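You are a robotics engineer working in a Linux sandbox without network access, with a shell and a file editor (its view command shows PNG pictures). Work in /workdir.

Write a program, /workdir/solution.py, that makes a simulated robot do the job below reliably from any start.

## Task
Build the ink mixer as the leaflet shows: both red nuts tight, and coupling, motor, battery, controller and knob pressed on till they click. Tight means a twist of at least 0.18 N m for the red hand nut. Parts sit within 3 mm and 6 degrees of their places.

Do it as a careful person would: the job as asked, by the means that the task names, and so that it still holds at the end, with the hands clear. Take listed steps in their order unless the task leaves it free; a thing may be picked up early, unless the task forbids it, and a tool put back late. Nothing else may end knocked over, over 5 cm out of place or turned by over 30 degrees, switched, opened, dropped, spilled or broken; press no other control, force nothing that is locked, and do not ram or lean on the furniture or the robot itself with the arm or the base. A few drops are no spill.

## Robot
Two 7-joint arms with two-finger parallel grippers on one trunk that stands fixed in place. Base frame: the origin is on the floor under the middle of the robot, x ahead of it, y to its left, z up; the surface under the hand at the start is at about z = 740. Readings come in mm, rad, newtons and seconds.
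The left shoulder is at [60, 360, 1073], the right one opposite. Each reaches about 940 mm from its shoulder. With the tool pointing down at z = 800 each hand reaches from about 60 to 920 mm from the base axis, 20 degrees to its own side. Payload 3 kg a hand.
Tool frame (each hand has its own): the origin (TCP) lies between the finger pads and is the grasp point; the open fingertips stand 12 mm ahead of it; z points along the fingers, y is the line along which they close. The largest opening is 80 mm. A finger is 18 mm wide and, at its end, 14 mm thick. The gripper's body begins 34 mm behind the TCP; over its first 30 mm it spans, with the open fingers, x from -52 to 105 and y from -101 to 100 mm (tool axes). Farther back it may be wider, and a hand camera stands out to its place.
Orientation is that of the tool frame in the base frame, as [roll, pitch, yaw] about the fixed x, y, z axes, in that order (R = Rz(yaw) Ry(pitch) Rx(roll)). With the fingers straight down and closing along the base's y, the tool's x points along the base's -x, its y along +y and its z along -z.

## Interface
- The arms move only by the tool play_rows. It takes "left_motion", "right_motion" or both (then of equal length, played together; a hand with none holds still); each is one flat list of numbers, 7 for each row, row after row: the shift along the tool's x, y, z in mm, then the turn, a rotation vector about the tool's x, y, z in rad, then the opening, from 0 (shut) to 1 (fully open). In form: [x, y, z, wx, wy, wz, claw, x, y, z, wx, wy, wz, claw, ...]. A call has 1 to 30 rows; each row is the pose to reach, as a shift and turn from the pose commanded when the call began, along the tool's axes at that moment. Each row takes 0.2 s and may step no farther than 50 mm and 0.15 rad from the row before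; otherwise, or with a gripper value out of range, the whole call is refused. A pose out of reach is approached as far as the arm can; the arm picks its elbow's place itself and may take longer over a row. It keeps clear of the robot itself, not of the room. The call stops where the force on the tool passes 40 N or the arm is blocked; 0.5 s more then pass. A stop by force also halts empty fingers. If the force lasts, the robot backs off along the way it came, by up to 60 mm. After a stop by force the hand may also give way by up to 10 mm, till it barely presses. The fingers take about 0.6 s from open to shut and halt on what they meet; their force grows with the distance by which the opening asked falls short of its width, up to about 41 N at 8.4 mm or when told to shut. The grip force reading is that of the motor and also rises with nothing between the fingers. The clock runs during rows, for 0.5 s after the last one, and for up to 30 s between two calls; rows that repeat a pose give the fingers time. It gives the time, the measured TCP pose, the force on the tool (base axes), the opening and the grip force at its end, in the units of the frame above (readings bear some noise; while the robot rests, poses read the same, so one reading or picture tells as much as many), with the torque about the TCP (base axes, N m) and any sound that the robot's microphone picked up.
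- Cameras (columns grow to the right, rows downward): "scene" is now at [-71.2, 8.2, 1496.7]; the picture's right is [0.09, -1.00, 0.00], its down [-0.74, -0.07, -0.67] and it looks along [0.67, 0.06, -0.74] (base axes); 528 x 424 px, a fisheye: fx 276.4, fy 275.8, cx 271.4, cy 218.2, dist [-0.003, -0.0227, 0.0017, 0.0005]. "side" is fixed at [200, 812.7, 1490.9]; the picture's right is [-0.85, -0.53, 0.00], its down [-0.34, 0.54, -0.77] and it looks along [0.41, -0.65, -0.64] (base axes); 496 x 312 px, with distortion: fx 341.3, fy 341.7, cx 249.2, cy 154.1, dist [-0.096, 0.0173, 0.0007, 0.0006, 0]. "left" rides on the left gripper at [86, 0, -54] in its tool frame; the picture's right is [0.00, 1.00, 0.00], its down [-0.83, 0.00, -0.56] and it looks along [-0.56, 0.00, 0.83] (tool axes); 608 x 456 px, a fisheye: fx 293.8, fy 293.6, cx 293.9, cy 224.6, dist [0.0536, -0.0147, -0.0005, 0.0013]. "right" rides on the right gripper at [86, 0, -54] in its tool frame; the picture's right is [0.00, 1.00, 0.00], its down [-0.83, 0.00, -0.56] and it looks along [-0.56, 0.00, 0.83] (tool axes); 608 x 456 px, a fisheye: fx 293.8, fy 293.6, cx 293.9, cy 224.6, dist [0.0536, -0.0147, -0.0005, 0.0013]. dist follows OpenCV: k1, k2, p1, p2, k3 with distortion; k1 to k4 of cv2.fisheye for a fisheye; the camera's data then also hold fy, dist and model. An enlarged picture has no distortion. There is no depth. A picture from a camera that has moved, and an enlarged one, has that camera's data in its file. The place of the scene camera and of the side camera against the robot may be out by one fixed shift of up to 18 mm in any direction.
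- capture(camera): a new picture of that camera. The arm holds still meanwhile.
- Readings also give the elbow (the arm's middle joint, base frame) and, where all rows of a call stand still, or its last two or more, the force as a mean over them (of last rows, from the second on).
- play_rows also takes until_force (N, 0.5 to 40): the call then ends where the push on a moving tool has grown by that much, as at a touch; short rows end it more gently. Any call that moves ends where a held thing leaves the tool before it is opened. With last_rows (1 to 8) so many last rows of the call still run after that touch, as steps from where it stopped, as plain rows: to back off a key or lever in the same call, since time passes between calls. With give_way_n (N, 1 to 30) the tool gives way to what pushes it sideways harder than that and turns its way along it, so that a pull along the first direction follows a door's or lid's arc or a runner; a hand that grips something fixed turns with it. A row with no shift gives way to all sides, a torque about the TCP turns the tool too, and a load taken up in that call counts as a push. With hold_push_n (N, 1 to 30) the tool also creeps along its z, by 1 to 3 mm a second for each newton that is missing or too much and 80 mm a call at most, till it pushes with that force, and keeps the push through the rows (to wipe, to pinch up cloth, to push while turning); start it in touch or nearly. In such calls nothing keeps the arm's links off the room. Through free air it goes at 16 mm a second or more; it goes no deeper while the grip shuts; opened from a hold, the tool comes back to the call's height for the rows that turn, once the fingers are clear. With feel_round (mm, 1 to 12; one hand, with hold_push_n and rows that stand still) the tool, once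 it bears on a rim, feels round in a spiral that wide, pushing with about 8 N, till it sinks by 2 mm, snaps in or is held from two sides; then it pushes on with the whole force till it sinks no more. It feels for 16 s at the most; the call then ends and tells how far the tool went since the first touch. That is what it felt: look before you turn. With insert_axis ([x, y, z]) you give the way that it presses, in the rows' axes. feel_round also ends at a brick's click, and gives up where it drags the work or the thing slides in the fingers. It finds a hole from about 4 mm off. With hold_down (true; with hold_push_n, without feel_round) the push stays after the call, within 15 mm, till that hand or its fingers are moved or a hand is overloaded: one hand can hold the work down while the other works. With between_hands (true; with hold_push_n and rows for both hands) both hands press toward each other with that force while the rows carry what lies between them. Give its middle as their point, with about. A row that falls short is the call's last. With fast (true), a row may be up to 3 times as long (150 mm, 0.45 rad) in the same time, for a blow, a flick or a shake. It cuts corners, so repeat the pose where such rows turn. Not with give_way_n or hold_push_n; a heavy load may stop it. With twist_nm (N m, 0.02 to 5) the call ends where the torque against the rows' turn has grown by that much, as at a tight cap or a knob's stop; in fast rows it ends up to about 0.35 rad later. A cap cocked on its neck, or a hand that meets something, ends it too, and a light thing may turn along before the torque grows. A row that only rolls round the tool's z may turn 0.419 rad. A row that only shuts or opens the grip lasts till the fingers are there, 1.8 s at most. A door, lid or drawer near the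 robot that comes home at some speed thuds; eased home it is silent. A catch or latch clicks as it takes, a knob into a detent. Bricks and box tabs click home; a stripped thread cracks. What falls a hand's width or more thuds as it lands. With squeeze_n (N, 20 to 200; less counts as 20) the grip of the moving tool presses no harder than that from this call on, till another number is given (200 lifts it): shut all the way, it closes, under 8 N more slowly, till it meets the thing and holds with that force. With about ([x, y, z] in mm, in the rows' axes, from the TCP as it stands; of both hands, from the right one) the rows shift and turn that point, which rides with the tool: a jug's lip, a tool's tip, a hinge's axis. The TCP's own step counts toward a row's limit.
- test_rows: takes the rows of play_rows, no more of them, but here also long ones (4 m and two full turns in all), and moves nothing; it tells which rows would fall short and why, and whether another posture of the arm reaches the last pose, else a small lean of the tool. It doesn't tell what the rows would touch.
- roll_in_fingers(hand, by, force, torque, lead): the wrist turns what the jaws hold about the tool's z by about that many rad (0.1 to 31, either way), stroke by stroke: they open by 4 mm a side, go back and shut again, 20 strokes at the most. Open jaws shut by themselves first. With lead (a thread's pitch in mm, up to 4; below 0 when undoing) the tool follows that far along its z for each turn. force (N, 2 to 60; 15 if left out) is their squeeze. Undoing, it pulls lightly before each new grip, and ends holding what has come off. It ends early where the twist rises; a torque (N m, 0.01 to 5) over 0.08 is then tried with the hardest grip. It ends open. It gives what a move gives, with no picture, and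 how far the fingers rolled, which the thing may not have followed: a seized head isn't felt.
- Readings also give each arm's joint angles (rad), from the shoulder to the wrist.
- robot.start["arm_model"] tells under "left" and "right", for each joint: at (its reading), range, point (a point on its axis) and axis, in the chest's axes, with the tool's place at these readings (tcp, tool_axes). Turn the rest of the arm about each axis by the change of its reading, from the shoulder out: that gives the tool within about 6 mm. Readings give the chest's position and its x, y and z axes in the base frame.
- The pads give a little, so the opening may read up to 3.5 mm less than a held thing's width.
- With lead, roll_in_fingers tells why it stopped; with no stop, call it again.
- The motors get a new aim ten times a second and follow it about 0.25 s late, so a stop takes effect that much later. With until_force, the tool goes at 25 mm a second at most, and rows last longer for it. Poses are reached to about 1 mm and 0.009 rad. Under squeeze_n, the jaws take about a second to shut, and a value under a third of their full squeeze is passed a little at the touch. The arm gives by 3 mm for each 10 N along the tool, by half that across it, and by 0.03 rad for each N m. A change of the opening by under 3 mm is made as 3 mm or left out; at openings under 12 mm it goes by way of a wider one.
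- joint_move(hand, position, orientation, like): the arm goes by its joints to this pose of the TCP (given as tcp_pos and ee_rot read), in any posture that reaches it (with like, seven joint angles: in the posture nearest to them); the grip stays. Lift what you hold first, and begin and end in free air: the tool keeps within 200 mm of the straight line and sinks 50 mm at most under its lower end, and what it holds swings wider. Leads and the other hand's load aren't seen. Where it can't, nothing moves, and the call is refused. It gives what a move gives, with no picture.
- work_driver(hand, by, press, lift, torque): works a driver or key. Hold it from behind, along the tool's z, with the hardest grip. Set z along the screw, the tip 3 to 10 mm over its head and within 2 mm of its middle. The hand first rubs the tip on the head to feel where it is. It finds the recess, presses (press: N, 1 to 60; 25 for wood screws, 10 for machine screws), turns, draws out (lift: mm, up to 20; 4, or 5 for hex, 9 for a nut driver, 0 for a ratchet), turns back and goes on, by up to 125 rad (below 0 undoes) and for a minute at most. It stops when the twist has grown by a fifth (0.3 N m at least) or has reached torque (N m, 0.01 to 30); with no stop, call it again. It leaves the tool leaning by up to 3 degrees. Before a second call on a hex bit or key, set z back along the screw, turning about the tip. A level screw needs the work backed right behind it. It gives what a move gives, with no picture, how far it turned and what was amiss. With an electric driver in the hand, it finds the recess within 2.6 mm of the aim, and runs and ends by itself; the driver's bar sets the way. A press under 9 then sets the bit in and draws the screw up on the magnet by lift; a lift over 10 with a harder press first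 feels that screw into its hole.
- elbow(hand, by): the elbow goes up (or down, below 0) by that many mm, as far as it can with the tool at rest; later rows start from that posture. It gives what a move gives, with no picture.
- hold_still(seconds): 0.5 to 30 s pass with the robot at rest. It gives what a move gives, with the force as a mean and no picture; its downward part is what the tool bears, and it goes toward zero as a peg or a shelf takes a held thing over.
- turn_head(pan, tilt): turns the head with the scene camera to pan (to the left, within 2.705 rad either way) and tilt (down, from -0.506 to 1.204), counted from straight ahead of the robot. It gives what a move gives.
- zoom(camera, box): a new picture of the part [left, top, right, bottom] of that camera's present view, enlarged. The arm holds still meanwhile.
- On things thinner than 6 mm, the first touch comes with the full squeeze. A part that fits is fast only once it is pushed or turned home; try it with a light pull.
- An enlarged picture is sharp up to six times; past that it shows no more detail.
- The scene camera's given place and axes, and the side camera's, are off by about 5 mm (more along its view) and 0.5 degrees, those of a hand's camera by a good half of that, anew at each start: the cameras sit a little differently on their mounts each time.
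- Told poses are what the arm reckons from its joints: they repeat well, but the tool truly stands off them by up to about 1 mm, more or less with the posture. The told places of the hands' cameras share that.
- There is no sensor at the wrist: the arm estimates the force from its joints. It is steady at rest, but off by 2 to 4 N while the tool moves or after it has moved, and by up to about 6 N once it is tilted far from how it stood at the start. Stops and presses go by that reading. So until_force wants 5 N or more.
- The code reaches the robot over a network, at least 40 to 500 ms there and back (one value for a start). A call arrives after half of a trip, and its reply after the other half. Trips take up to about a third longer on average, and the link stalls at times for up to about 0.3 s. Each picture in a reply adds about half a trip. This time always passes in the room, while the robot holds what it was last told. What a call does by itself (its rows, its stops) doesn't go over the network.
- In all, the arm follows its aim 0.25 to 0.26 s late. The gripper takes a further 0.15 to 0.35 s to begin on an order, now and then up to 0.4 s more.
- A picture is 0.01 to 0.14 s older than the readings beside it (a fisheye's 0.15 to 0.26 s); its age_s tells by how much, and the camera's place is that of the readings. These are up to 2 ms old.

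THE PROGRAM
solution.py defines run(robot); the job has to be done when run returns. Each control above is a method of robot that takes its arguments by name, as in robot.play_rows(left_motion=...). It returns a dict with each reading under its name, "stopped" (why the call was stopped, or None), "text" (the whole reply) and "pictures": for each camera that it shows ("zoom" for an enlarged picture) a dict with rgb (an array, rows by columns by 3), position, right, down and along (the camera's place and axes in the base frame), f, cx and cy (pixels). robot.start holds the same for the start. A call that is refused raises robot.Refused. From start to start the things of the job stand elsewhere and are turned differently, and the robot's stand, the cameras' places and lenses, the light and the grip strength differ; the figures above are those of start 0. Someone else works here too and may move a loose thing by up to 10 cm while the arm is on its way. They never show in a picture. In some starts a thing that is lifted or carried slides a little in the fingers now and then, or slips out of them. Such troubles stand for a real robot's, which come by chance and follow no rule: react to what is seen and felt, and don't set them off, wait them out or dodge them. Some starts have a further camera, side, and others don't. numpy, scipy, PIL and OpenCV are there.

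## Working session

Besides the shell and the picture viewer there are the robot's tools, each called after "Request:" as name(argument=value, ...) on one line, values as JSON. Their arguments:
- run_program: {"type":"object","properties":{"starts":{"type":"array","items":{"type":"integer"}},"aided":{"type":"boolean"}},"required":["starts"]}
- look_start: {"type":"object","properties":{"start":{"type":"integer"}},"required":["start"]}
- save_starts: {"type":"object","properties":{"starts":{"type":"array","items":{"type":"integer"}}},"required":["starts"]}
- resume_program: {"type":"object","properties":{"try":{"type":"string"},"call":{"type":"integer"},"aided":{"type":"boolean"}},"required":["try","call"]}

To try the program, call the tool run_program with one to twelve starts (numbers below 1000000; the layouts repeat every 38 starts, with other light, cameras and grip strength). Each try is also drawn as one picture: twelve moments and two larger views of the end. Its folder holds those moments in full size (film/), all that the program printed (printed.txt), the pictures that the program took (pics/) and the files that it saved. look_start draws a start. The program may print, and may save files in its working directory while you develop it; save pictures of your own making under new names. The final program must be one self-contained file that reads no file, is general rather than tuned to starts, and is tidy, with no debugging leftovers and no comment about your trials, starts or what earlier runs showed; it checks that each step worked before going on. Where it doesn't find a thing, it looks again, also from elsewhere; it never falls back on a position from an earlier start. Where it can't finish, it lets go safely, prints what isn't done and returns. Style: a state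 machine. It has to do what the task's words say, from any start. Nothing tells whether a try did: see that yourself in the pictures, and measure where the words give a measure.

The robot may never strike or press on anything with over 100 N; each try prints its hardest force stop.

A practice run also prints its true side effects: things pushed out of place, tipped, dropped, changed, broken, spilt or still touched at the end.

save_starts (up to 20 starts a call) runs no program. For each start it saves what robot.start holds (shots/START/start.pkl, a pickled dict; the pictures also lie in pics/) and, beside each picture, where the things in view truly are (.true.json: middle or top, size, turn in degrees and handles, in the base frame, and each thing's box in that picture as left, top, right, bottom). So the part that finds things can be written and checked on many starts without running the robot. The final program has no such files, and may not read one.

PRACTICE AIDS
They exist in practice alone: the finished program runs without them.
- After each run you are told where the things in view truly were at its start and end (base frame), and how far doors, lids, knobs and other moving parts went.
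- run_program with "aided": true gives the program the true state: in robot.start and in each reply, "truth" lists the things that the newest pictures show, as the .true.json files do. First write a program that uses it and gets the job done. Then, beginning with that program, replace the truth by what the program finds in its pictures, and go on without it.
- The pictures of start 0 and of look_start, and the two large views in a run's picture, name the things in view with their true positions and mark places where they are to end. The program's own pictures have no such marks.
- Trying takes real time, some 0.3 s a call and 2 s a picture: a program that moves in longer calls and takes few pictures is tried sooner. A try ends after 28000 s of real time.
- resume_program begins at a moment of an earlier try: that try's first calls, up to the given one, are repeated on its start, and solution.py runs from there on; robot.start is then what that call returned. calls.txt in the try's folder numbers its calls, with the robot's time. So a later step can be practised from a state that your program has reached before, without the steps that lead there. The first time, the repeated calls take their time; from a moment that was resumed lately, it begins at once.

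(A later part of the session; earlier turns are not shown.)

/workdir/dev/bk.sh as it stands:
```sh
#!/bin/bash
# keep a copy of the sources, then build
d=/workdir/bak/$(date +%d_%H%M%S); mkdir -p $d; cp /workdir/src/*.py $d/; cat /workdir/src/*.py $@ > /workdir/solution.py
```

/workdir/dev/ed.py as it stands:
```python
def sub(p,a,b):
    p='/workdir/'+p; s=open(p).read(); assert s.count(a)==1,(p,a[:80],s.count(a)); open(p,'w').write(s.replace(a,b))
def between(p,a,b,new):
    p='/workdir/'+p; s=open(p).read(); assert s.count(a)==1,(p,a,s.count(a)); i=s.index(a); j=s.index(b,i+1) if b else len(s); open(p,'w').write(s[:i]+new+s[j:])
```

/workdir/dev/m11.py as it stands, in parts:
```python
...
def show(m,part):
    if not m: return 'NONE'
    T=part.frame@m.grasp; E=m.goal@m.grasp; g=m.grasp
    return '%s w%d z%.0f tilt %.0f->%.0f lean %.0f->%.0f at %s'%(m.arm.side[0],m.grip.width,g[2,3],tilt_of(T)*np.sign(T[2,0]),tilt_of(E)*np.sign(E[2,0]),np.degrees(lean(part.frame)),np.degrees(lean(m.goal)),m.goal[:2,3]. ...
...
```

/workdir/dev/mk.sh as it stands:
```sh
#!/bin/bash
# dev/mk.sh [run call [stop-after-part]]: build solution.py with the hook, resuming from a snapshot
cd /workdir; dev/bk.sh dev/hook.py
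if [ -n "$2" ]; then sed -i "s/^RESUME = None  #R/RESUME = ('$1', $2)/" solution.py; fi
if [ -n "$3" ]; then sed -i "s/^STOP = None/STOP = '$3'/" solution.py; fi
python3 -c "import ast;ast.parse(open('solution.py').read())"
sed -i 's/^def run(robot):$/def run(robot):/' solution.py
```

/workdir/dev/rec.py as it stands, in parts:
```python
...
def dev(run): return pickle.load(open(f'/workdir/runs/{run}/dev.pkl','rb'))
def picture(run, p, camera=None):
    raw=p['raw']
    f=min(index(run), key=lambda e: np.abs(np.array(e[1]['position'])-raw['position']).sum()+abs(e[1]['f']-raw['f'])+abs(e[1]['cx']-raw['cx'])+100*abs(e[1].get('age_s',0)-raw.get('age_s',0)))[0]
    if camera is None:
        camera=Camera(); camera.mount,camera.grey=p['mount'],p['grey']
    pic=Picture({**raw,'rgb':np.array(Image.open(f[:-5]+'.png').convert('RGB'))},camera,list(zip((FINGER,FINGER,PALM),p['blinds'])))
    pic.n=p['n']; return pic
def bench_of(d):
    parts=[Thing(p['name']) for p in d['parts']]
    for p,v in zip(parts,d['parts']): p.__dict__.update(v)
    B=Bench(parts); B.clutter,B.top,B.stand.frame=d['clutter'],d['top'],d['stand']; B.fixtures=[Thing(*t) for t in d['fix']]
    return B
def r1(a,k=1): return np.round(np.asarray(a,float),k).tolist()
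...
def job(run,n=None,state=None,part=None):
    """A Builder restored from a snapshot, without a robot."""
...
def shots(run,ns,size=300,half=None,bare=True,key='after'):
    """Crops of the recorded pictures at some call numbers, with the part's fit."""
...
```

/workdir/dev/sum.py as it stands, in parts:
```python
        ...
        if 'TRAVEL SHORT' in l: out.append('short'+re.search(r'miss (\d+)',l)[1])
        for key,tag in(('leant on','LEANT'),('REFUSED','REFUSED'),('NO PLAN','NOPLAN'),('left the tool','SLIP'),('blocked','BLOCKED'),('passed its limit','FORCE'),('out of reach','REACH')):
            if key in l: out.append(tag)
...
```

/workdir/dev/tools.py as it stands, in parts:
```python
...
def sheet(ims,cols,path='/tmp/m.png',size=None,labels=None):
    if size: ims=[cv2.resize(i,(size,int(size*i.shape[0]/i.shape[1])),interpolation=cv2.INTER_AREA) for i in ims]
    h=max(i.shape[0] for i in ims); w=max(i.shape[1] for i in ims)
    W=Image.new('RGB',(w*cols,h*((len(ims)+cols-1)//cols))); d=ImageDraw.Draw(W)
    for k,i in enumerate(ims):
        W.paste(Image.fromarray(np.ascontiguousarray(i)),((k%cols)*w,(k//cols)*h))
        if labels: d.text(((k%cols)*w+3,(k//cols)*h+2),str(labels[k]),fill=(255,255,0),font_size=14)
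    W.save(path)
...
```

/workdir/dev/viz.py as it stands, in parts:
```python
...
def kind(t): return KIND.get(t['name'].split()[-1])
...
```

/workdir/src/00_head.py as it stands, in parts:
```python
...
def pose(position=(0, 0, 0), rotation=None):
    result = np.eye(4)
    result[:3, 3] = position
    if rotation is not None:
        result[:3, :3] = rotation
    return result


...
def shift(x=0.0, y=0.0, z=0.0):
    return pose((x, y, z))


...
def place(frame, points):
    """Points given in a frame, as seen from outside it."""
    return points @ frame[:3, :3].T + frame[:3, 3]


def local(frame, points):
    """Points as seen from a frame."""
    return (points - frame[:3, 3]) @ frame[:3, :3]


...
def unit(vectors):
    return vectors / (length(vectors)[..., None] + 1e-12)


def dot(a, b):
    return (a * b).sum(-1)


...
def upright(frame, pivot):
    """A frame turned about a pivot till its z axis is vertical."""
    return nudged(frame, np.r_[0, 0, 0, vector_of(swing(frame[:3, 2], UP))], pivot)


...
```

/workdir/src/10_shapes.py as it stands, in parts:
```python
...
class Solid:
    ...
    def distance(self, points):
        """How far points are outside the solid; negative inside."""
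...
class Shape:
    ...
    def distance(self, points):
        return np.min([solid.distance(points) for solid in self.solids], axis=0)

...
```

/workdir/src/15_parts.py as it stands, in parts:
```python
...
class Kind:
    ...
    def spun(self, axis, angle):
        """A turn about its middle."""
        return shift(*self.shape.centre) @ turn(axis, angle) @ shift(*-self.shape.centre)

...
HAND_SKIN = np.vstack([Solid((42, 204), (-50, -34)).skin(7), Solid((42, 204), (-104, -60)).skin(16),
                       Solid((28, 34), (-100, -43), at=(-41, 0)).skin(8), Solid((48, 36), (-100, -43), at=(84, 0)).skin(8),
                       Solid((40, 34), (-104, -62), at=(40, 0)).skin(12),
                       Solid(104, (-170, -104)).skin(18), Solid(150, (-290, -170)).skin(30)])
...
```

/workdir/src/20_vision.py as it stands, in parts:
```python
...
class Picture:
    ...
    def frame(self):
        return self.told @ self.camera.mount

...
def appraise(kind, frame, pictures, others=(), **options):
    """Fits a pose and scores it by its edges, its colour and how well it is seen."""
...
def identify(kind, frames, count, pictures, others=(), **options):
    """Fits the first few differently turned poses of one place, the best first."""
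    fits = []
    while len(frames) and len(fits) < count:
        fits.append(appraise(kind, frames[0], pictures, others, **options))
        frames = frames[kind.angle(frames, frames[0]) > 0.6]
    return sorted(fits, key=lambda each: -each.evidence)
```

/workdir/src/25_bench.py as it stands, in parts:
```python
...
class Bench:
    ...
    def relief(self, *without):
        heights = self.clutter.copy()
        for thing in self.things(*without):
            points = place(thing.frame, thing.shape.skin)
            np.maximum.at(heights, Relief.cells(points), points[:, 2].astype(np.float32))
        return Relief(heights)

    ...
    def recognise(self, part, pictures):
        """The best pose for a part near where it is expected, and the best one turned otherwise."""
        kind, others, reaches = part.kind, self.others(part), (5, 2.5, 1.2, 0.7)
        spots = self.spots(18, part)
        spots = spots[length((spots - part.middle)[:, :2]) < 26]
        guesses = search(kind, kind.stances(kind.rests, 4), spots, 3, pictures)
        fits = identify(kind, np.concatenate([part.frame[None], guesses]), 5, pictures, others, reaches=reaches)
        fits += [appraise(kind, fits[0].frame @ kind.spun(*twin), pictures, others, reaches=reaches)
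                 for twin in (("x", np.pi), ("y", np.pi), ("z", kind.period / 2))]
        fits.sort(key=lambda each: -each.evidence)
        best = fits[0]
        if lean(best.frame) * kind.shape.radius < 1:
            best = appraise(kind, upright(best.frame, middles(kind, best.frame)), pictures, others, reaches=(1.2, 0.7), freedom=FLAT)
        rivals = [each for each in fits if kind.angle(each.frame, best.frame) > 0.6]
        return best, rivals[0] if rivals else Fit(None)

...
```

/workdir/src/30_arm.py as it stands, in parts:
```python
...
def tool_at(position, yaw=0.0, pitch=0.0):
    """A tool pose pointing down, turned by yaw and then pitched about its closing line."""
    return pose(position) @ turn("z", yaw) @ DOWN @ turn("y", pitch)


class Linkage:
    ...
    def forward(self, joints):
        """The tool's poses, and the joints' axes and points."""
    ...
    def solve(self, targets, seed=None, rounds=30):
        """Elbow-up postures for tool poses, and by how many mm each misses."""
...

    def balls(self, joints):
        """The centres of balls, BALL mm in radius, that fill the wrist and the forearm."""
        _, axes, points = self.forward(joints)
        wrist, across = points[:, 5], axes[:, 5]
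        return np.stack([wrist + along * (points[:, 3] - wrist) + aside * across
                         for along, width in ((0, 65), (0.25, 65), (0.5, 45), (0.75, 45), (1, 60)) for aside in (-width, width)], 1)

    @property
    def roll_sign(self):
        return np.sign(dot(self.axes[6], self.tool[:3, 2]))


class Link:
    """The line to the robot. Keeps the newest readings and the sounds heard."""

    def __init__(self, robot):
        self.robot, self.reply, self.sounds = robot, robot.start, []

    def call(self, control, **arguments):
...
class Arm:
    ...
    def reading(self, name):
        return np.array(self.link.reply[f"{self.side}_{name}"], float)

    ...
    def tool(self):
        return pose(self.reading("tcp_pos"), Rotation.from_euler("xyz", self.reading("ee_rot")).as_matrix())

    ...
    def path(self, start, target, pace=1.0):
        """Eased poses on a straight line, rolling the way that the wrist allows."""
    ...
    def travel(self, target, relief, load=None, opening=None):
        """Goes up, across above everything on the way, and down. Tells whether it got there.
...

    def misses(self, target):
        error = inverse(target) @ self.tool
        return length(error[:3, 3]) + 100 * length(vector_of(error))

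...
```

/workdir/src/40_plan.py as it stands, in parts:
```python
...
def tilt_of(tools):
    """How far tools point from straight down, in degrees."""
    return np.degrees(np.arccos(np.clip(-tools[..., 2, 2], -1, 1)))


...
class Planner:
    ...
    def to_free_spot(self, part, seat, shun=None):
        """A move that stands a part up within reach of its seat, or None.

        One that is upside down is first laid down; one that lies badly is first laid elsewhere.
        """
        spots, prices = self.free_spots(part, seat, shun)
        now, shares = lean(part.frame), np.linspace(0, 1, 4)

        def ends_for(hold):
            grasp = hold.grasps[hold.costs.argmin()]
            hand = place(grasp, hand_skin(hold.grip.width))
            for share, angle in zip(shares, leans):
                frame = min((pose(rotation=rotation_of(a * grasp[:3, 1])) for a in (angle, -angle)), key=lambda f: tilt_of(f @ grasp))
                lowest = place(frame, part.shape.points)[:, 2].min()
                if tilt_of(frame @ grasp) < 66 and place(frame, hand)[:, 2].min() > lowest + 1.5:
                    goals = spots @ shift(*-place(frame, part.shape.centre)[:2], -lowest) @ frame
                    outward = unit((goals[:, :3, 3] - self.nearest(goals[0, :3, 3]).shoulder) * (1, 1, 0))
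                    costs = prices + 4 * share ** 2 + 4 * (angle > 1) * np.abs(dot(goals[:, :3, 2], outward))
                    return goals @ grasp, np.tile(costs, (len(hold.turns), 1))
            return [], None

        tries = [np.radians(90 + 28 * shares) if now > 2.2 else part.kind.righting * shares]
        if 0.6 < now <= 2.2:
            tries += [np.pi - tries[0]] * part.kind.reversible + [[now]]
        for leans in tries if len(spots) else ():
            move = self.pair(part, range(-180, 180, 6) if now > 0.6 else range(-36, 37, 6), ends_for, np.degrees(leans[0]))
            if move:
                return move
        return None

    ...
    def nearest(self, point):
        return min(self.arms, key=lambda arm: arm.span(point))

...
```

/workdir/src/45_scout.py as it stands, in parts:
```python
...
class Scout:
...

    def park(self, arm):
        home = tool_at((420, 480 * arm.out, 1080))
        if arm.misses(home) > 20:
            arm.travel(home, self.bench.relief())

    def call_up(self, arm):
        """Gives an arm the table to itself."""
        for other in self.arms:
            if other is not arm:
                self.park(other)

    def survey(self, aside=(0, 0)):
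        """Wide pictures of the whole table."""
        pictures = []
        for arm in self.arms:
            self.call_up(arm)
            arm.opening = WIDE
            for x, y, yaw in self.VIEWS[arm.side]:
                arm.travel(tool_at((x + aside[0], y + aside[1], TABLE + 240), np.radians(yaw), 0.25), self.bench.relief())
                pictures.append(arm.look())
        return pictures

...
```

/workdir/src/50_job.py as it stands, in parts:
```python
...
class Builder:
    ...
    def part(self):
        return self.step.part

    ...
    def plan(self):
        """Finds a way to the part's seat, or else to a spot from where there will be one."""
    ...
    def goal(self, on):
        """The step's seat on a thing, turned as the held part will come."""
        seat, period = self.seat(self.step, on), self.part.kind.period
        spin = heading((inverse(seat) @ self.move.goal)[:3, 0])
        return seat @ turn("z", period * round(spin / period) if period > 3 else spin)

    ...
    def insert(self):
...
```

```bash
cd /workdir && cat > /tmp/t.py <<'EOF'
import sys,time; sys.path.insert(0,'/workdir/dev')
from rec import *
sheet(shots('024_start60',(348,),300,45),4)
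for r in sorted(glob.glob('/workdir/runs/02[234]*')):
    post=dev(r.split('/')[-1])['post']
    for side in ('left','right'):
        J=np.array([p[3] for p in post if p[2]==side]); print(r[-11:],side[0],'j1',r1([J[:,0].min(),J[:,0].max()]),'j2',r1([J[:,1].min(),J[:,1].max()]),'j3',r1([J[:,2].min(),J[:,2].max()]),'j5',r1([J[:,4].min(),J[:,4].max()]),end=' | ')
    print()
st=dev('024_start42')['first']; print(r1(st['arm_model']['right']['range'],2))
post=dev('024_start42')['post']
for p in post:
    if p[2]=='right' and (376<p[0]<446 or p[0]>476 and p[0]%4==0): print(p[0],p[1][:5],r1(p[3]),r1(p[4],0),r1(p[5],0))
EOF
python3 /tmp/t.py | cut -c1-170 | awk 'NR<=15 || NR%2==0'
```

```text
/022_start1 l j1 [-0.8, 1.6] j2 [-1.0, 1.1] j3 [-1.0, 0.8] j5 [-0.8, 1.1] | /022_start1 r j1 [-0.5, 1.2] j2 [-0.8, 1.2] j3 [-0.8, 0.7] j5 [-0.7, 0.7] | 
/022_start2 l j1 [-0.7, 1.5] j2 [-0.9, 1.1] j3 [-1.4, 0.8] j5 [-0.8, 0.8] | /022_start2 r j1 [-0.7, 1.1] j2 [-0.8, 1.2] j3 [-0.9, 0.8] j5 [-1.4, 1.0] | 
/022_start3 l j1 [-0.9, 1.0] j2 [-0.6, 1.1] j3 [-0.9, 1.0] j5 [-0.6, 1.1] | /022_start3 r j1 [-0.8, 1.3] j2 [-0.9, 1.1] j3 [-0.9, 0.8] j5 [-0.8, 0.4] | 
/022_start6 l j1 [-0.4, 1.1] j2 [-0.8, 1.1] j3 [-1.1, 0.5] j5 [-0.6, 1.2] | /022_start6 r j1 [-1.0, 1.2] j2 [-0.9, 1.5] j3 [-0.9, 0.9] j5 [-1.8, 0.8] | 
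023_start39 l j1 [-1.2, 1.2] j2 [-0.7, 1.2] j3 [-0.9, 1.0] j5 [-1.1, 0.9] | 023_start39 r j1 [-0.5, 2.0] j2 [-0.9, 1.2] j3 [-1.0, 0.7] j5 [-1.5, 0.7] | 
023_start40 l j1 [-1.2, 1.1] j2 [-0.7, 1.2] j3 [-0.9, 1.0] j5 [-1.4, 1.1] | 023_start40 r j1 [-0.5, 1.2] j2 [-0.7, 1.2] j3 [-0.9, 0.8] j5 [-1.1, 0.8] | 
023_start52 l j1 [-1.3, 1.3] j2 [-0.7, 1.3] j3 [-0.9, 1.1] j5 [-1.3, 0.9] | 023_start52 r j1 [-0.7, 1.3] j2 [-0.8, 1.3] j3 [-0.8, 0.9] j5 [-0.9, 0.8] | 
023_start64 l j1 [-2.1, 2.0] j2 [-0.6, 1.2] j3 [-1.5, 1.1] j5 [-1.0, 1.0] | 023_start64 r j1 [-0.4, 1.5] j2 [-0.8, 1.2] j3 [-1.2, 0.7] j5 [-1.0, 1.2] | 
024_start42 l j1 [-1.0, 1.0] j2 [-0.6, 1.3] j3 [-0.8, 1.1] j5 [-1.0, 1.0] | 024_start42 r j1 [-0.1, 2.9] j2 [-1.4, 1.0] j3 [-2.5, 0.7] j5 [-1.6, 1.2] | 
024_start51 l j1 [-1.0, 1.1] j2 [-0.6, 1.2] j3 [-0.9, 0.9] j5 [-0.9, 1.3] | 024_start51 r j1 [-0.4, 2.9] j2 [-0.9, 1.1] j3 [-2.5, 0.7] j5 [-1.2, 1.1] | 
024_start55 l j1 [-0.9, 1.0] j2 [-0.7, 1.3] j3 [-0.9, 0.9] j5 [-1.2, 1.4] | 024_start55 r j1 [-0.8, 1.6] j2 [-0.6, 1.1] j3 [-1.0, 0.8] j5 [-0.5, 1.2] | 
024_start60 l j1 [-1.0, 1.3] j2 [-0.8, 1.1] j3 [-0.8, 0.8] j5 [-0.7, 1.3] | 024_start60 r j1 [-0.6, 1.4] j2 [-0.9, 1.0] j3 [-0.9, 0.8] j5 [-0.8, 0.7] | 
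024_start63 l j1 [-0.9, 0.9] j2 [-0.7, 1.4] j3 [-0.8, 0.8] j5 [-0.9, 1.2] | 024_start63 r j1 [-0.3, 1.4] j2 [-0.8, 1.1] j3 [-1.0, 0.8] j5 [-0.7, 1.4] | 
024_start75 l j1 [-0.8, 1.3] j2 [-0.7, 1.1] j3 [-0.9, 0.8] j5 [-0.7, 0.9] | 024_start75 r j1 [-0.6, 1.4] j2 [-0.6, 1.1] j3 [-1.1, 1.1] j5 [-1.1, 1.1] | 
[[-2.86, 2.86], [-1.73, 1.73], [-2.86, 2.86], [0.1, 3.04], [-2.86, 2.86], [-0.58, 3.12], [-3.65, 2.08]]
378 play_ [2.5, -1.2, -1.9, 1.5, -1.1, 1.3, -1.7] [356.0, -479.0, 1144.0] [726.0, -208.0, 841.0]
380 play_ [2.8, -0.9, -2.5, 1.5, -0.4, 1.0, -2.0] [345.0, -398.0, 1227.0] [727.0, -209.0, 841.0]
383 elbow [2.8, -1.0, -2.5, 1.3, -0.1, 1.1, -2.0] [366.0, -415.0, 1172.0] [733.0, -215.0, 806.0]
386 play_ [2.7, -1.2, -2.4, 1.3, -0.2, 1.1, -2.0] [371.0, -431.0, 1145.0] [732.0, -214.0, 777.0]
388 play_ [2.7, -1.2, -2.4, 1.3, -0.3, 1.1, -2.0] [372.0, -439.0, 1130.0] [732.0, -214.0, 765.0]
390 play_ [2.9, -1.3, -2.0, 1.7, -1.5, 2.0, -0.3] [381.0, -376.0, 1134.0] [580.0, -167.0, 797.0]
392 play_ [2.9, -1.3, -2.0, 1.7, -1.6, 2.0, -0.3] [380.0, -377.0, 1134.0] [580.0, -168.0, 796.0]
395 play_ [2.9, -1.4, -2.0, 1.7, -1.6, 2.1, -0.3] [385.0, -376.0, 1105.0] [581.0, -168.0, 771.0]
397 play_ [2.8, -1.3, -1.9, 1.7, -1.6, 2.1, -0.3] [382.0, -381.0, 1122.0] [581.0, -168.0, 802.0]
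399 elbow [2.8, -0.5, -2.5, 2.2, -0.3, 0.5, -1.3] [268.0, -380.0, 1324.0] [578.0, -161.0, 848.0]
402 play_ [2.6, -0.6, -2.2, 2.2, -1.0, 0.7, 1.7] [282.0, -420.0, 1305.0] [586.0, -176.0, 846.0]
404 play_ [2.8, -0.5, -2.5, 2.2, -0.8, 0.6, 1.6] [269.0, -376.0, 1324.0] [586.0, -175.0, 846.0]
407 elbow [2.8, -0.5, -2.5, 2.3, -0.1, 0.4, -1.2] [280.0, -385.0, 1313.0] [581.0, -169.0, 821.0]
410 play_ [2.8, -0.6, -2.5, 2.2, -0.3, 0.3, -1.1] [301.0, -402.0, 1289.0] [580.0, -169.0, 792.0]
412 play_ [2.8, -0.7, -2.5, 2.2, -0.4, 0.3, -1.0] [309.0, -406.0, 1280.0] [581.0, -168.0, 781.0]
414 play_ [2.9, -1.1, -1.9, 1.8, -1.2, 0.9, 0.1] [363.0, -366.0, 1196.0] [527.0, 120.0, 906.0]
416 play_ [2.9, -1.1, -1.9, 1.8, -1.2, 0.9, 0.1] [362.0, -365.0, 1198.0] [525.0, 121.0, 906.0]
419 play_ [2.9, -1.2, -1.8, 1.8, -1.3, 1.0, 0.1] [370.0, -369.0, 1175.0] [525.0, 121.0, 890.0]
421 play_ [2.8, -1.2, -1.9, 1.8, -1.3, 0.9, 0.1] [370.0, -371.0, 1175.0] [525.0, 120.0, 889.0]
423 play_ [2.8, -1.2, -1.9, 1.8, -1.3, 0.9, 0.1] [370.0, -372.0, 1174.0] [525.0, 118.0, 884.0]
425 play_ [2.9, -1.1, -1.7, 1.8, -1.3, 1.3, -2.0] [363.0, -364.0, 1196.0] [499.0, 111.0, 956.0]
427 play_ [2.9, -1.2, -1.7, 1.8, -1.3, 1.3, -2.0] [363.0, -364.0, 1195.0] [500.0, 111.0, 954.0]
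430 elbow [2.9, -1.2, -1.6, 1.8, -1.4, 1.4, -1.0] [370.0, -364.0, 1175.0] [510.0, 114.0, 958.0]
432 play_ [2.9, -1.3, -1.6, 1.8, -1.3, 1.4, -0.5] [374.0, -366.0, 1164.0] [521.0, 116.0, 959.0]
434 play_ [2.9, -1.3, -1.6, 1.7, -1.4, 1.4, -0.5] [378.0, -367.0, 1145.0] [523.0, 116.0, 958.0]
437 elbow [2.8, -0.6, -2.1, 1.9, -0.5, 0.9, -1.2] [293.0, -358.0, 1302.0] [579.0, 5.0, 952.0]
440 play_ [2.8, -0.9, -2.1, 1.9, -1.1, 1.0, 1.6] [336.0, -374.0, 1246.0] [596.0, -9.0, 875.0]
442 play_ [2.9, -0.9, -2.1, 1.8, -1.2, 1.0, 1.6] [349.0, -372.0, 1224.0] [596.0, -9.0, 836.0]
445 play_ [2.7, -1.3, -1.7, 1.7, -1.2, 1.5, -2.6] [373.0, -407.0, 1152.0] [576.0, -10.0, 881.0]
484 elbow [1.0, 0.4, -0.4, 2.4, 0.2, 0.2, 0.5] [185.0, -205.0, 1332.0] [483.0, -66.0, 810.0]
496 play_ [1.1, 0.6, -0.2, 2.3, -0.9, 0.9, -0.5] [192.0, -159.0, 1293.0] [437.0, -105.0, 758.0]
512 play_ [0.4, 0.4, 0.3, 2.6, 1.2, 0.4, -2.6] [232.0, -270.0, 1336.0] [361.0, -92.0, 762.0]
520 play_ [0.9, -1.1, -1.0, 2.5, -0.9, 1.5, 0.4] [-39.0, -616.0, 1250.0] [420.0, -480.0, 1081.0]
```

View /tmp/m.png

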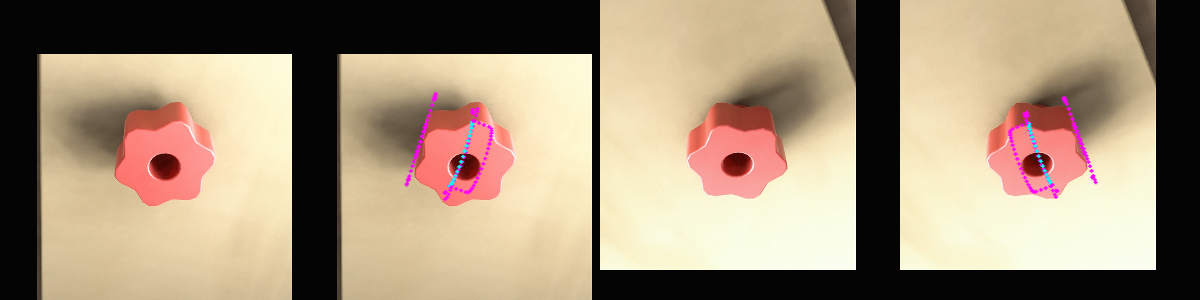

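```bash
cd /workdir && cat > /tmp/t.py <<'EOF'
import sys,time; sys.path.insert(0,'/workdir/dev')
from rec import *
for r in ('024_start42','024_start51','023_start39','023_start64'):
    post=dev(r)['post']
    for side in ('left','right'):
        Q=[p for p in post if p[2]==side]
        for i,p in enumerate(Q):
            if abs(p[3][0])>1.9 and abs(Q[i-1][3][0])<=1.9:
                print(r,side)
                for q in Q[i-4:i+3]: print('  ',q[0],q[1][:5],r1(q[3]),r1(q[4],0),r1(q[5],0),r1(q[6]))
J=job('024_start42',state='plan')
for a in J.planner.arms:
    for h in ((420,480,1080),(560,560,1020),(600,600,1000),(520,680,1000),(450,750,1000)):
        T=tool_at((h[0],h[1]*a.out,h[2])); j,m=a.linkage.solve(T[None]); print(a.side,h,r1(j[0]),r1(a.linkage.forward(j)[2][0,3],0))
EOF
python3 /tmp/t.py | cut -c1-150
```

```text
024_start42 right
   225 play_ [-0.1, -0.5, -0.2, 2.6, -0.1, 1.1, -0.2] [-35.0, -362.0, 1386.0] [420.0, -479.0, 1080.0] [-3.1, 0.0, 3.1]
   280 play_ [0.6, -0.2, -0.2, 2.4, 0.1, 1.0, -2.1] [90.0, -361.0, 1398.0] [467.0, -168.0, 1008.0] [-3.1, 0.2, -0.7]
   281 play_ [0.6, 0.3, -0.1, 2.5, 0.4, 0.5, -2.4] [204.0, -279.0, 1355.0] [466.0, -169.0, 813.0] [-3.1, 0.2, -0.7]
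   283 play_ [1.3, 0.5, -0.8, 2.5, 0.7, 0.3, 0.3] [164.0, -188.0, 1331.0] [497.0, -185.0, 813.0] [-3.1, 0.2, 2.8]
   285 play_ [2.1, 0.6, -2.5, 2.5, 0.4, 1.2, -0.7] [30.0, -220.0, 1367.0] [422.0, -481.0, 1080.0] [3.1, -0.0, -3.1]
   374 play_ [2.6, -0.7, -2.2, 1.7, -0.7, 1.0, 0.6] [294.0, -420.0, 1293.0] [740.0, -214.0, 992.0] [-3.1, 0.1, 3.1]
   375 elbow [2.8, -0.6, -2.4, 1.7, -0.5, 0.9, 0.5] [285.0, -391.0, 1307.0] [740.0, -214.0, 992.0] [3.1, 0.1, 3.1]
024_start51 right
   457 play_ [-0.1, -0.6, -0.2, 2.6, -0.1, 1.1, -0.2] [-39.0, -375.0, 1384.0] [418.0, -479.0, 1080.0] [-3.1, 0.0, 3.1]
   480 play_ [0.7, -0.1, -0.4, 2.7, 0.2, 0.6, -1.9] [102.0, -364.0, 1397.0] [422.0, -210.0, 905.0] [3.1, 0.2, -1.0]
   481 play_ [0.8, 0.2, -0.3, 2.7, 0.6, 0.4, -2.3] [175.0, -287.0, 1370.0] [421.0, -211.0, 811.0] [3.1, 0.2, -1.0]
   483 play_ [1.4, 0.4, -0.8, 2.7, 0.9, 0.2, 0.1] [153.0, -213.0, 1349.0] [451.0, -235.0, 812.0] [3.1, 0.2, 2.8]
   485 play_ [2.1, 0.6, -2.5, 2.5, 0.4, 1.2, -0.7] [28.0, -220.0, 1366.0] [422.0, -480.0, 1079.0] [3.1, -0.0, -3.1]
   495 play_ [2.5, 0.3, -2.2, 2.8, 0.8, 0.6, -1.8] [56.0, -268.0, 1386.0] [424.0, -275.0, 904.0] [-3.1, 0.2, -1.7]
   497 play_ [2.4, 0.9, -1.7, 2.7, 1.1, 0.8, 0.5] [-57.0, -141.0, 1285.0] [396.0, -197.0, 904.0] [-3.1, 0.1, 2.4]
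023_start39 right
   412 play_ [-0.5, 0.8, 0.6, 1.9, 0.2, 0.6, -1.9] [327.0, -456.0, 1235.0] [682.0, -282.0, 777.0] [3.1, 0.5, -1.5]
   413 play_ [-0.5, 0.9, 0.6, 1.9, 0.2, 0.6, -1.9] [331.0, -456.0, 1229.0] [681.0, -282.0, 766.0] [3.1, 0.5, -1.5]
   414 play_ [-0.5, 0.8, 0.6, 1.9, 0.2, 0.6, -1.9] [330.0, -456.0, 1230.0] [681.0, -282.0, 766.0] [-3.1, 0.5, -1.5]
   415 play_ [-0.5, 0.8, 0.6, 1.9, 0.2, 0.6, -1.9] [323.0, -455.0, 1242.0] [681.0, -282.0, 786.0] [-3.1, 0.5, -1.5]
   416 play_ [2.0, 1.2, -1.0, 2.4, 0.5, 0.1, -1.8] [-10.0, -49.0, 1146.0] [497.0, -89.0, 797.0] [3.1, -0.9, -0.5]
   417 elbow [1.2, 0.5, -0.5, 2.3, -1.4, 0.7, -0.5] [177.0, -166.0, 1308.0] [498.0, -89.0, 797.0] [3.1, -0.9, -0.5]
   418 play_ [1.2, 0.6, -0.5, 2.3, -1.4, 0.7, -0.5] [178.0, -159.0, 1302.0] [497.0, -88.0, 788.0] [-3.1, -0.9, -0.5]
023_start64 left
   119 play_ [0.2, 1.1, -0.6, 1.1, 0.7, 0.9, -0.4] [376.0, 330.0, 1148.0] [878.0, 446.0, 865.0] [3.1, 0.3, 3.1]
   120 play_ [0.2, 1.2, -0.6, 1.0, 0.7, 0.9, -0.4] [379.0, 334.0, 1140.0] [879.0, 446.0, 853.0] [-3.1, 0.3, 3.1]
   121 play_ [0.2, 1.2, -0.6, 1.0, 0.7, 0.9, -0.4] [379.0, 334.0, 1140.0] [879.0, 446.0, 853.0] [-3.1, 0.3, 3.1]
   122 play_ [0.2, 1.1, -0.6, 1.0, 0.7, 0.9, -0.4] [376.0, 333.0, 1151.0] [879.0, 446.0, 872.0] [-3.1, 0.3, 3.1]
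   123 play_ [2.0, 0.2, -1.5, 2.5, 0.1, 0.4, 0.3] [116.0, 280.0, 1385.0] [526.0, 156.0, 943.0] [-3.1, 0.3, 3.1]
   125 play_ [1.8, 0.2, -1.3, 2.5, 0.2, 0.4, 0.3] [122.0, 268.0, 1380.0] [528.0, 153.0, 932.0] [3.1, 0.3, 3.1]
   126 play_ [1.3, 0.3, -0.8, 2.5, 0.5, 0.2, 0.1] [156.0, 218.0, 1351.0] [528.0, 153.0, 863.0] [3.1, 0.3, 3.1]
023_start64 left
   188 play_ [-0.4, 0.9, 0.1, 1.6, -1.0, 0.8, -1.1] [341.0, 464.0, 1204.0] [710.0, 646.0, 768.0] [-3.1, -0.6, 1.6]
   189 play_ [-0.4, 0.9, 0.0, 1.5, -1.0, 0.8, -1.1] [344.0, 465.0, 1196.0] [710.0, 646.0, 757.0] [-3.1, -0.6, 1.6]
   190 play_ [-0.4, 0.9, 0.0, 1.5, -1.0, 0.8, -1.1] [344.0, 465.0, 1196.0] [710.0, 647.0, 757.0] [3.1, -0.6, 1.6]
   191 play_ [-0.4, 0.9, 0.1, 1.6, -1.0, 0.8, -1.1] [338.0, 463.0, 1209.0] [710.0, 647.0, 776.0] [3.1, -0.6, 1.6]
   192 play_ [-2.1, 1.2, 1.1, 2.2, -0.4, 0.5, -1.5] [-36.0, 663.0, 1148.0] [477.0, 753.0, 827.0] [3.1, 0.9, 2.6]
   193 elbow [-1.4, 0.6, 0.5, 2.1, 1.0, 0.7, -2.4] [137.0, 588.0, 1294.0] [477.0, 753.0, 827.0] [3.1, 0.9, 2.6]
   194 play_ [-1.4, 0.6, 0.5, 2.1, 1.0, 0.8, -2.4] [136.0, 589.0, 1293.0] [476.0, 753.0, 826.0] [-3.1, 0.9, 2.6]
left (420, 480, 1080) [-0.3, -0.5, 0.0, 2.6, -0.0, 1.1, -0.3] [-24.0, 332.0, 1387.0]
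left (560, 560, 1020) [-0.4, 0.0, -0.0, 2.2, -0.0, 0.9, -0.4] [145.0, 394.0, 1386.0]
left (600, 600, 1000) [-0.4, 0.2, -0.0, 2.0, 0.0, 0.9, -0.4] [191.0, 418.0, 1366.0]
left (520, 680, 1000) [-0.6, 0.1, -0.0, 2.1, 0.0, 0.9, -0.6] [157.0, 428.0, 1377.0]
left (450, 750, 1000) [-0.8, 0.1, -0.0, 2.1, 0.0, 0.9, -0.8] [138.0, 438.0, 1380.0]
right (420, 480, 1080) [-0.3, -0.5, -0.0, 2.6, 0.0, 1.1, -0.3] [-24.0, -332.0, 1387.0]
right (560, 560, 1020) [-0.4, 0.0, -0.0, 2.2, 0.0, 0.9, -0.4] [145.0, -394.0, 1386.0]
right (600, 600, 1000) [-0.4, 0.2, -0.0, 2.0, 0.0, 0.9, -0.4] [192.0, -418.0, 1366.0]
right (520, 680, 1000) [-0.6, 0.1, -0.0, 2.1, 0.0, 0.9, -0.6] [157.0, -427.0, 1377.0]
right (450, 750, 1000) [-0.8, 0.1, -0.0, 2.1, 0.0, 0.9, -0.8] [139.0, -438.0, 1380.0]
```

```bash
cd /workdir && python3 -c "
from PIL import Image
import glob
fs=[f for n in (0,5,9,12,20,31) for f in glob.glob(f'shots/{n}/pics/*scene.png')]
ims=[Image.open(f).convert('RGB').resize((440,353)) for f in fs]
W=Image.new('RGB',(1320,706))
for i,m in enumerate(ims[:6]): W.paste(m,(440*(i%3),353*(i//3)))
W.save('/tmp/m.png')"
```

```text
(no output)
```

View /tmp/m.png

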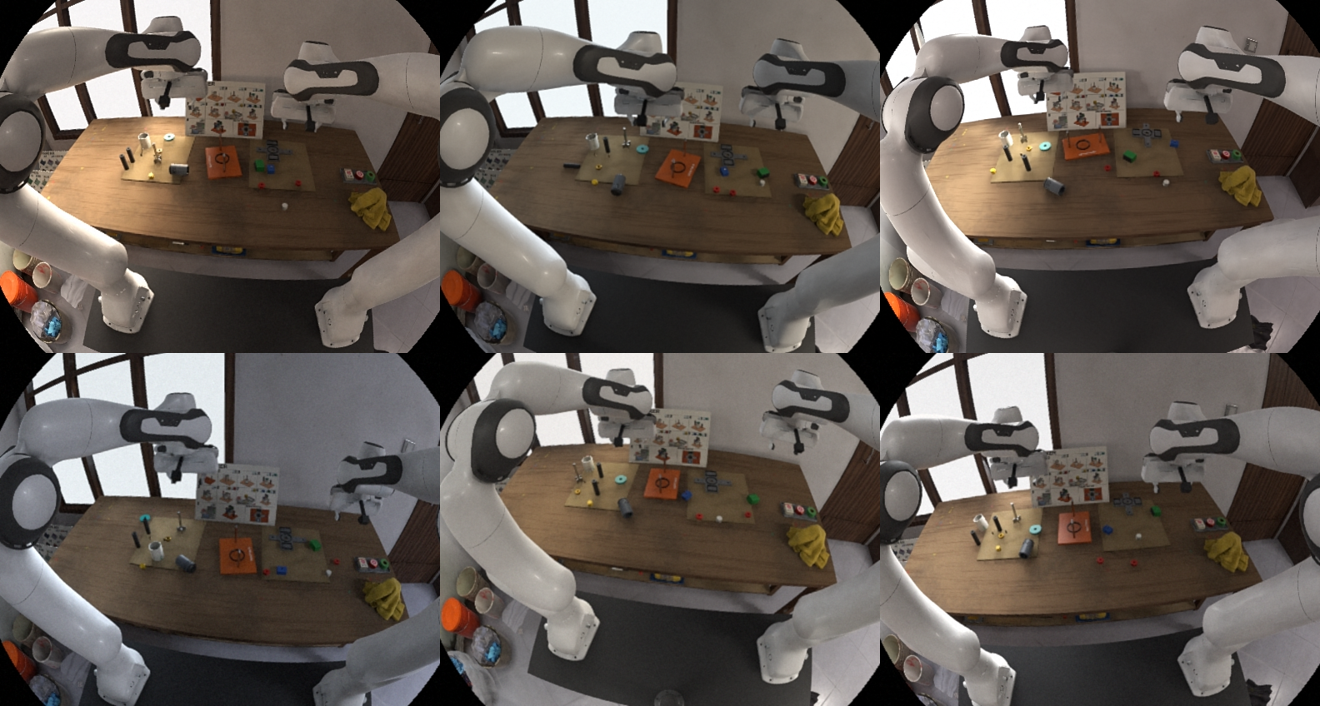

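```bash
cd /workdir && cat > /tmp/e.py <<'EOF'
import sys; sys.path.insert(0,'/workdir/dev')
from ed import *
B='src/25_bench.py'
sub(B,'''        fits = identify(kind, np.concatenate([part.frame[None], guesses]), 5, pictures, others, reaches=reaches)
        fits += [appraise(kind, fits[0].frame @ kind.spun(*twin), pictures, others, reaches=reaches)
''','''        fits = identify(kind, guesses, 5, pictures, others, reaches=reaches)
        fits += [appraise(kind, part.frame, pictures, others, reaches=reaches)]
        best = max(fits, key=lambda each: each.evidence)
        fits += [appraise(kind, best.frame @ kind.spun(*twin), pictures, others, reaches=reaches)
''')
A='src/30_arm.py'
sub(A,'''    def misses(self''','''    @property
    def twisted(self):
        """Whether the arm has wound itself up toward the end of a joint."""
        return np.abs(self.reading("joint angles")[[0, 2, 4]]).max() > 2.2

    def untwist(self):
        """Takes the plain posture for the tool's pose. The hand swings wide on the way."""
        self.link.call("joint_move", hand=self.side, position=self.reading("tcp_pos").tolist(),
                       orientation=self.reading("ee_rot").tolist(), like=self.linkage.solve(self.tool[None])[0][0].tolist())

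    def misses(self''')
S='src/45_scout.py'
between(S,'    def park(self','    def survey','''    def park(self, arm):
        home = tool_at((540, 580 * arm.out, 1060))
        if arm.misses(home) > 20:
            arm.travel(home, self.bench.relief())
        if arm.twisted and arm.misses(home) < 80:
            arm.untwist()

    def call_up(self, arm):
        """Gives an arm the table to itself."""
        for each in self.arms:
            if each is not arm or each.twisted:
                self.park(each)

''')
P='src/40_plan.py'
between(P,'                lowest = place(frame, part.shape.points)','            return [], None','''                foot = min(place(frame, part.shape.points), key=lambda point: point[2])
                if tilt_of(frame @ grasp) < 66 and place(frame, hand)[:, 2].min() > foot[2] + 1.5:
                    goals = spots @ shift(*-place(frame, part.shape.centre)[:2], -foot[2]) @ frame
                    outward = unit((goals[:, :3, 3] - self.nearest(goals[0, :3, 3]).shoulder) * (1, 1, 0))
                    costs = prices + 4 * share ** 2 + 4 * (angle > 1) * np.abs(dot(goals[:, :3, 2], outward))
                    if angle < 1 and part.shape.distance(local(upright(frame, foot), place(frame @ grasp, HAND_SKIN))).min() < 4:
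                        costs += 3
                    return goals @ grasp, np.tile(costs, (len(hold.turns), 1))
''')
sub(P,'''        One that is upside down is first laid down; one that lies badly is first laid elsewhere.
''','''        It may be let go leaning, best where it doesn't fall back against the palm.
        One that is upside down is first laid down; one that lies badly is first laid elsewhere.
''')
sub('dev/sum.py',"('out of reach','REACH')","('out of reach','REACH'),('like=','UNTWIST')")
EOF
python3 /tmp/e.py && cat > /tmp/t.py <<'EOF'
import sys,time; sys.path.insert(0,'/workdir/dev')
from rec import *
from m11 import show
for r in ('022_start2','024_start51','024_start55','024_start75','024_start60','024_start63','023_start52'):
  for p in ('motor','battery'):
    J=job(r,state='plan',part=p); t=time.time(); s=J.plan(); m=J.move
    foot=min(place(m.goal,J.part.shape.points),key=lambda p:p[2])
    print(r,p,show(J.move,J.part),'gap %.1f'%J.part.shape.distance(local(upright(m.goal,foot),place(m.goal@m.grasp,HAND_SKIN))).min(),'%.1fs'%(time.time()-t))
run='024_start60'; r=[r for r in dev(run)['recs'] if r['n']==348][0]; B=bench_of(r['bench']); b,v=B.recognise(B.parts[r['part']],[picture(run,q) for q in r['pics']]); print(b.frame[:3,3],b.score,v.score)
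EOF
python3 /tmp/t.py
```

```text
022_start2 motor r w48 z63 tilt 42->-48 lean 90->0 at [500. 350.] gap 5.6 1.0s
022_start2 battery r w50 z23 tilt -24->57 lean 90->15 at [ 520. -345.] gap 18.1 1.1s
024_start51 motor l w48 z45 tilt 28->-48 lean 90->18 at [580. 363.] gap -5.9 3.1s
024_start51 battery r w50 z22 tilt -29->52 lean 89->8 at [ 600. -267.] gap 13.5 0.9s
024_start55 motor l w48 z69 tilt 35->-54 lean 89->0 at [600. 270.] gap 9.2 1.0s
024_start55 battery r w50 z30 tilt 15->15 lean 0->0 at [607. 112.] gap 21.0 0.3s
024_start75 motor r w48 z63 tilt 42->-48 lean 90->0 at [420.  10.] gap 5.6 1.0s
024_start75 battery r w50 z17 tilt -31->51 lean 95->15 at [420. -45.] gap 13.1 0.9s
024_start60 motor l w48 z54 tilt 30->-48 lean 90->12 at [600. 379.] gap -2.3 1.3s
024_start60 battery r w50 z30 tilt 15->15 lean 0->0 at [507. 146.] gap 21.0 0.1s
024_start63 motor l w48 z63 tilt 42->-48 lean 90->0 at [660. 370.] gap 5.6 1.0s
024_start63 battery r w50 z21 tilt -29->57 lean 99->15 at [ 540. -115.] gap 12.1 0.9s
023_start52 motor l w48 z63 tilt 42->-48 lean 90->0 at [560. 330.] gap 5.6 1.1s
023_start52 battery r w50 z18 tilt -33->52 lean 93->8 at [ 479. -148.] gap 13.9 0.9s
[598.70617477 380.1729186  748.39491569] 0.5537946648214915 0.2886609481173138
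```

```bash
cd /workdir && dev/mk.sh
```

```text
(no output)
```

Request:
run_program(starts=[81,83,84,87,88,91,92,94])

```text
start 81: the simulator could not run this start; take another

start 83: the program ran to its end; ended at 1685 s after 475 calls; force stops 1, the hardest at 48 N; side effects: none; picture: runs/025_start83/film.png
truly, at the start (base frame, mm): mixer stand middle [678.0, 65.0, 801.0], turned 76.0 degrees; mixing beaker middle [830.0, 450.0, 783.0], turned -90.0 degrees; stirring paddle middle [758.0, 478.0, 806.0], turned 122.0 degrees; splash lid middle [806.0, 269.0, 756.0], turned -46.0 degrees; spacer tube middle [681.0, 414.0, 792.0], turned 140.0 degrees; spacer tube middle [727.0, 339.0, 792.0], turned -143.0 degrees; mixer bridge middle [798.0, -195.0, 756.0], turned 94.0 degrees; shaft bush middle [626.0, 528.0, 748.0], turned 179.0 degrees; red hand nut middle [550.0, -101.0, 750.0], turned 158.0 degrees; red hand nut middle [618.0, -231.0, 757.0], turned -109.0 degrees; drive coupling middle [571.0, 475.0, 757.0], turned -13.0 degrees; mixer motor middle [584.0, 310.0, 772.0], turned 9.0 degrees; battery pack middle [655.0, -109.0, 763.0], turned 109.0 degrees; speed controller middle [762.0, -350.0, 763.0], turned 53.0 degrees; speed knob middle [577.0, -360.0, 757.0], turned 78.0 degrees; mixer parts board middle [730.0, -225.0, 744.0], turned -90.0 degrees
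truly, at the end (base frame, mm): mixer stand middle [568.0, 81.0, 801.0], turned 71.0 degrees; mixing beaker middle [565.0, 72.0, 789.0], turned -78.0 degrees; stirring paddle middle [564.0, 71.0, 816.0], turned 118.0 degrees; splash lid middle [565.0, 72.0, 826.0], turned -95.0 degrees; spacer tube middle [544.0, 10.0, 798.0], turned 136.0 degrees; spacer tube middle [592.0, 152.0, 798.0], turned -148.0 degrees; mixer bridge middle [567.0, 81.0, 850.0], turned 71.0 degrees; shaft bush middle [565.0, 72.0, 852.0], turned 177.0 degrees; red hand nut middle [592.0, 152.0, 861.0], turned 147.0 degrees; red hand nut middle [544.0, 10.0, 861.0], turned -128.0 degrees; drive coupling middle [564.0, 71.0, 872.0], turned -16.0 degrees; mixer motor middle [564.0, 72.0, 894.0], turned 78.0 degrees; battery pack middle [511.0, 90.0, 872.0], turned -109.0 degrees; speed controller middle [617.0, 54.0, 868.0], turned -109.0 degrees; speed knob middle [617.0, 54.0, 883.0], turned 74.0 degrees; yellow t-shirt middle [475.0, -633.0, 772.0], its own corners (two of the hem, then the upper outer ends) [[470.0, -554.0, 741.0], [479.0, -626.0, 741.0], [376.0, -682.0, 741.0], [551.0, -578.0, 741.0]], the middle of its top edge [452.0, -717.0, 745.0], 21% lying open

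start 84: the simulator could not run this start; take another

start 87: the simulator could not run this start; take another

start 88: the simulator could not run this start; take another

start 91: the program ran to its end; ended at 2095 s after 652 calls; force stops 1, the hardest at 40 N; side effects: none; picture: runs/025_start91/film.png
truly, at the start (base frame, mm): mixer stand middle [720.0, 163.0, 801.0], turned 79.0 degrees; mixing beaker middle [797.0, 570.0, 783.0], turned -33.0 degrees; stirring paddle middle [664.0, 728.0, 757.0], turned -91.0 degrees; splash lid middle [749.0, 368.0, 756.0], turned -162.0 degrees; spacer tube middle [719.0, 607.0, 792.0], turned -168.0 degrees; spacer tube middle [838.0, 443.0, 792.0], turned -141.0 degrees; mixer bridge middle [805.0, -100.0, 756.0], turned -90.0 degrees; shaft bush middle [646.0, 554.0, 756.0], turned 145.0 degrees; red hand nut middle [577.0, -48.0, 757.0], turned 106.0 degrees; red hand nut middle [609.0, -176.0, 757.0], turned 34.0 degrees; drive coupling middle [578.0, 550.0, 757.0], turned -104.0 degrees; mixer motor middle [645.0, 324.0, 772.0], turned 13.0 degrees; battery pack middle [744.0, -267.0, 763.0], turned 65.0 degrees; speed controller middle [632.0, -17.0, 763.0], turned 100.0 degrees; speed knob middle [615.0, -254.0, 757.0], turned 72.0 degrees; tag bundle middle [675.0, -470.0, 754.0], turned -90.0 degrees
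truly, at the end (base frame, mm): mixer stand middle [526.0, 149.0, 801.0], turned 63.0 degrees; mixing beaker middle [521.0, 140.0, 789.0], turned -29.0 degrees; stirring paddle middle [521.0, 140.0, 816.0], turned -117.0 degrees; splash lid middle [522.0, 140.0, 826.0], turned -177.0 degrees; spacer tube middle [491.0, 82.0, 798.0], turned -165.0 degrees; spacer tube middle [560.0, 216.0, 798.0], turned -123.0 degrees; mixer bridge middle [526.0, 149.0, 850.0], turned 63.0 degrees; shaft bush middle [521.0, 140.0, 852.0], turned 153.0 degrees; red hand nut middle [560.0, 216.0, 861.0], turned 107.0 degrees; red hand nut middle [492.0, 82.0, 861.0], turned 47.0 degrees; drive coupling middle [521.0, 140.0, 872.0], turned -101.0 degrees; mixer motor middle [521.0, 141.0, 894.0], turned -59.0 degrees; battery pack middle [471.0, 166.0, 872.0], turned 62.0 degrees; speed controller middle [571.0, 115.0, 868.0], turned 63.0 degrees; speed knob middle [571.0, 115.0, 883.0], turned 75.0 degrees; yellow t-shirt middle [475.0, -533.0, 772.0], its own corners (two of the hem, then the upper outer ends) [[470.0, -454.0, 741.0], [479.0, -526.0, 741.0], [376.0, -582.0, 741.0], [551.0, -478.0, 741.0]], the middle of its top edge [452.0, -617.0, 745.0], 21% lying open

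start 92: the simulator could not run this start; take another

start 94: the simulator could not run this start; take another
```

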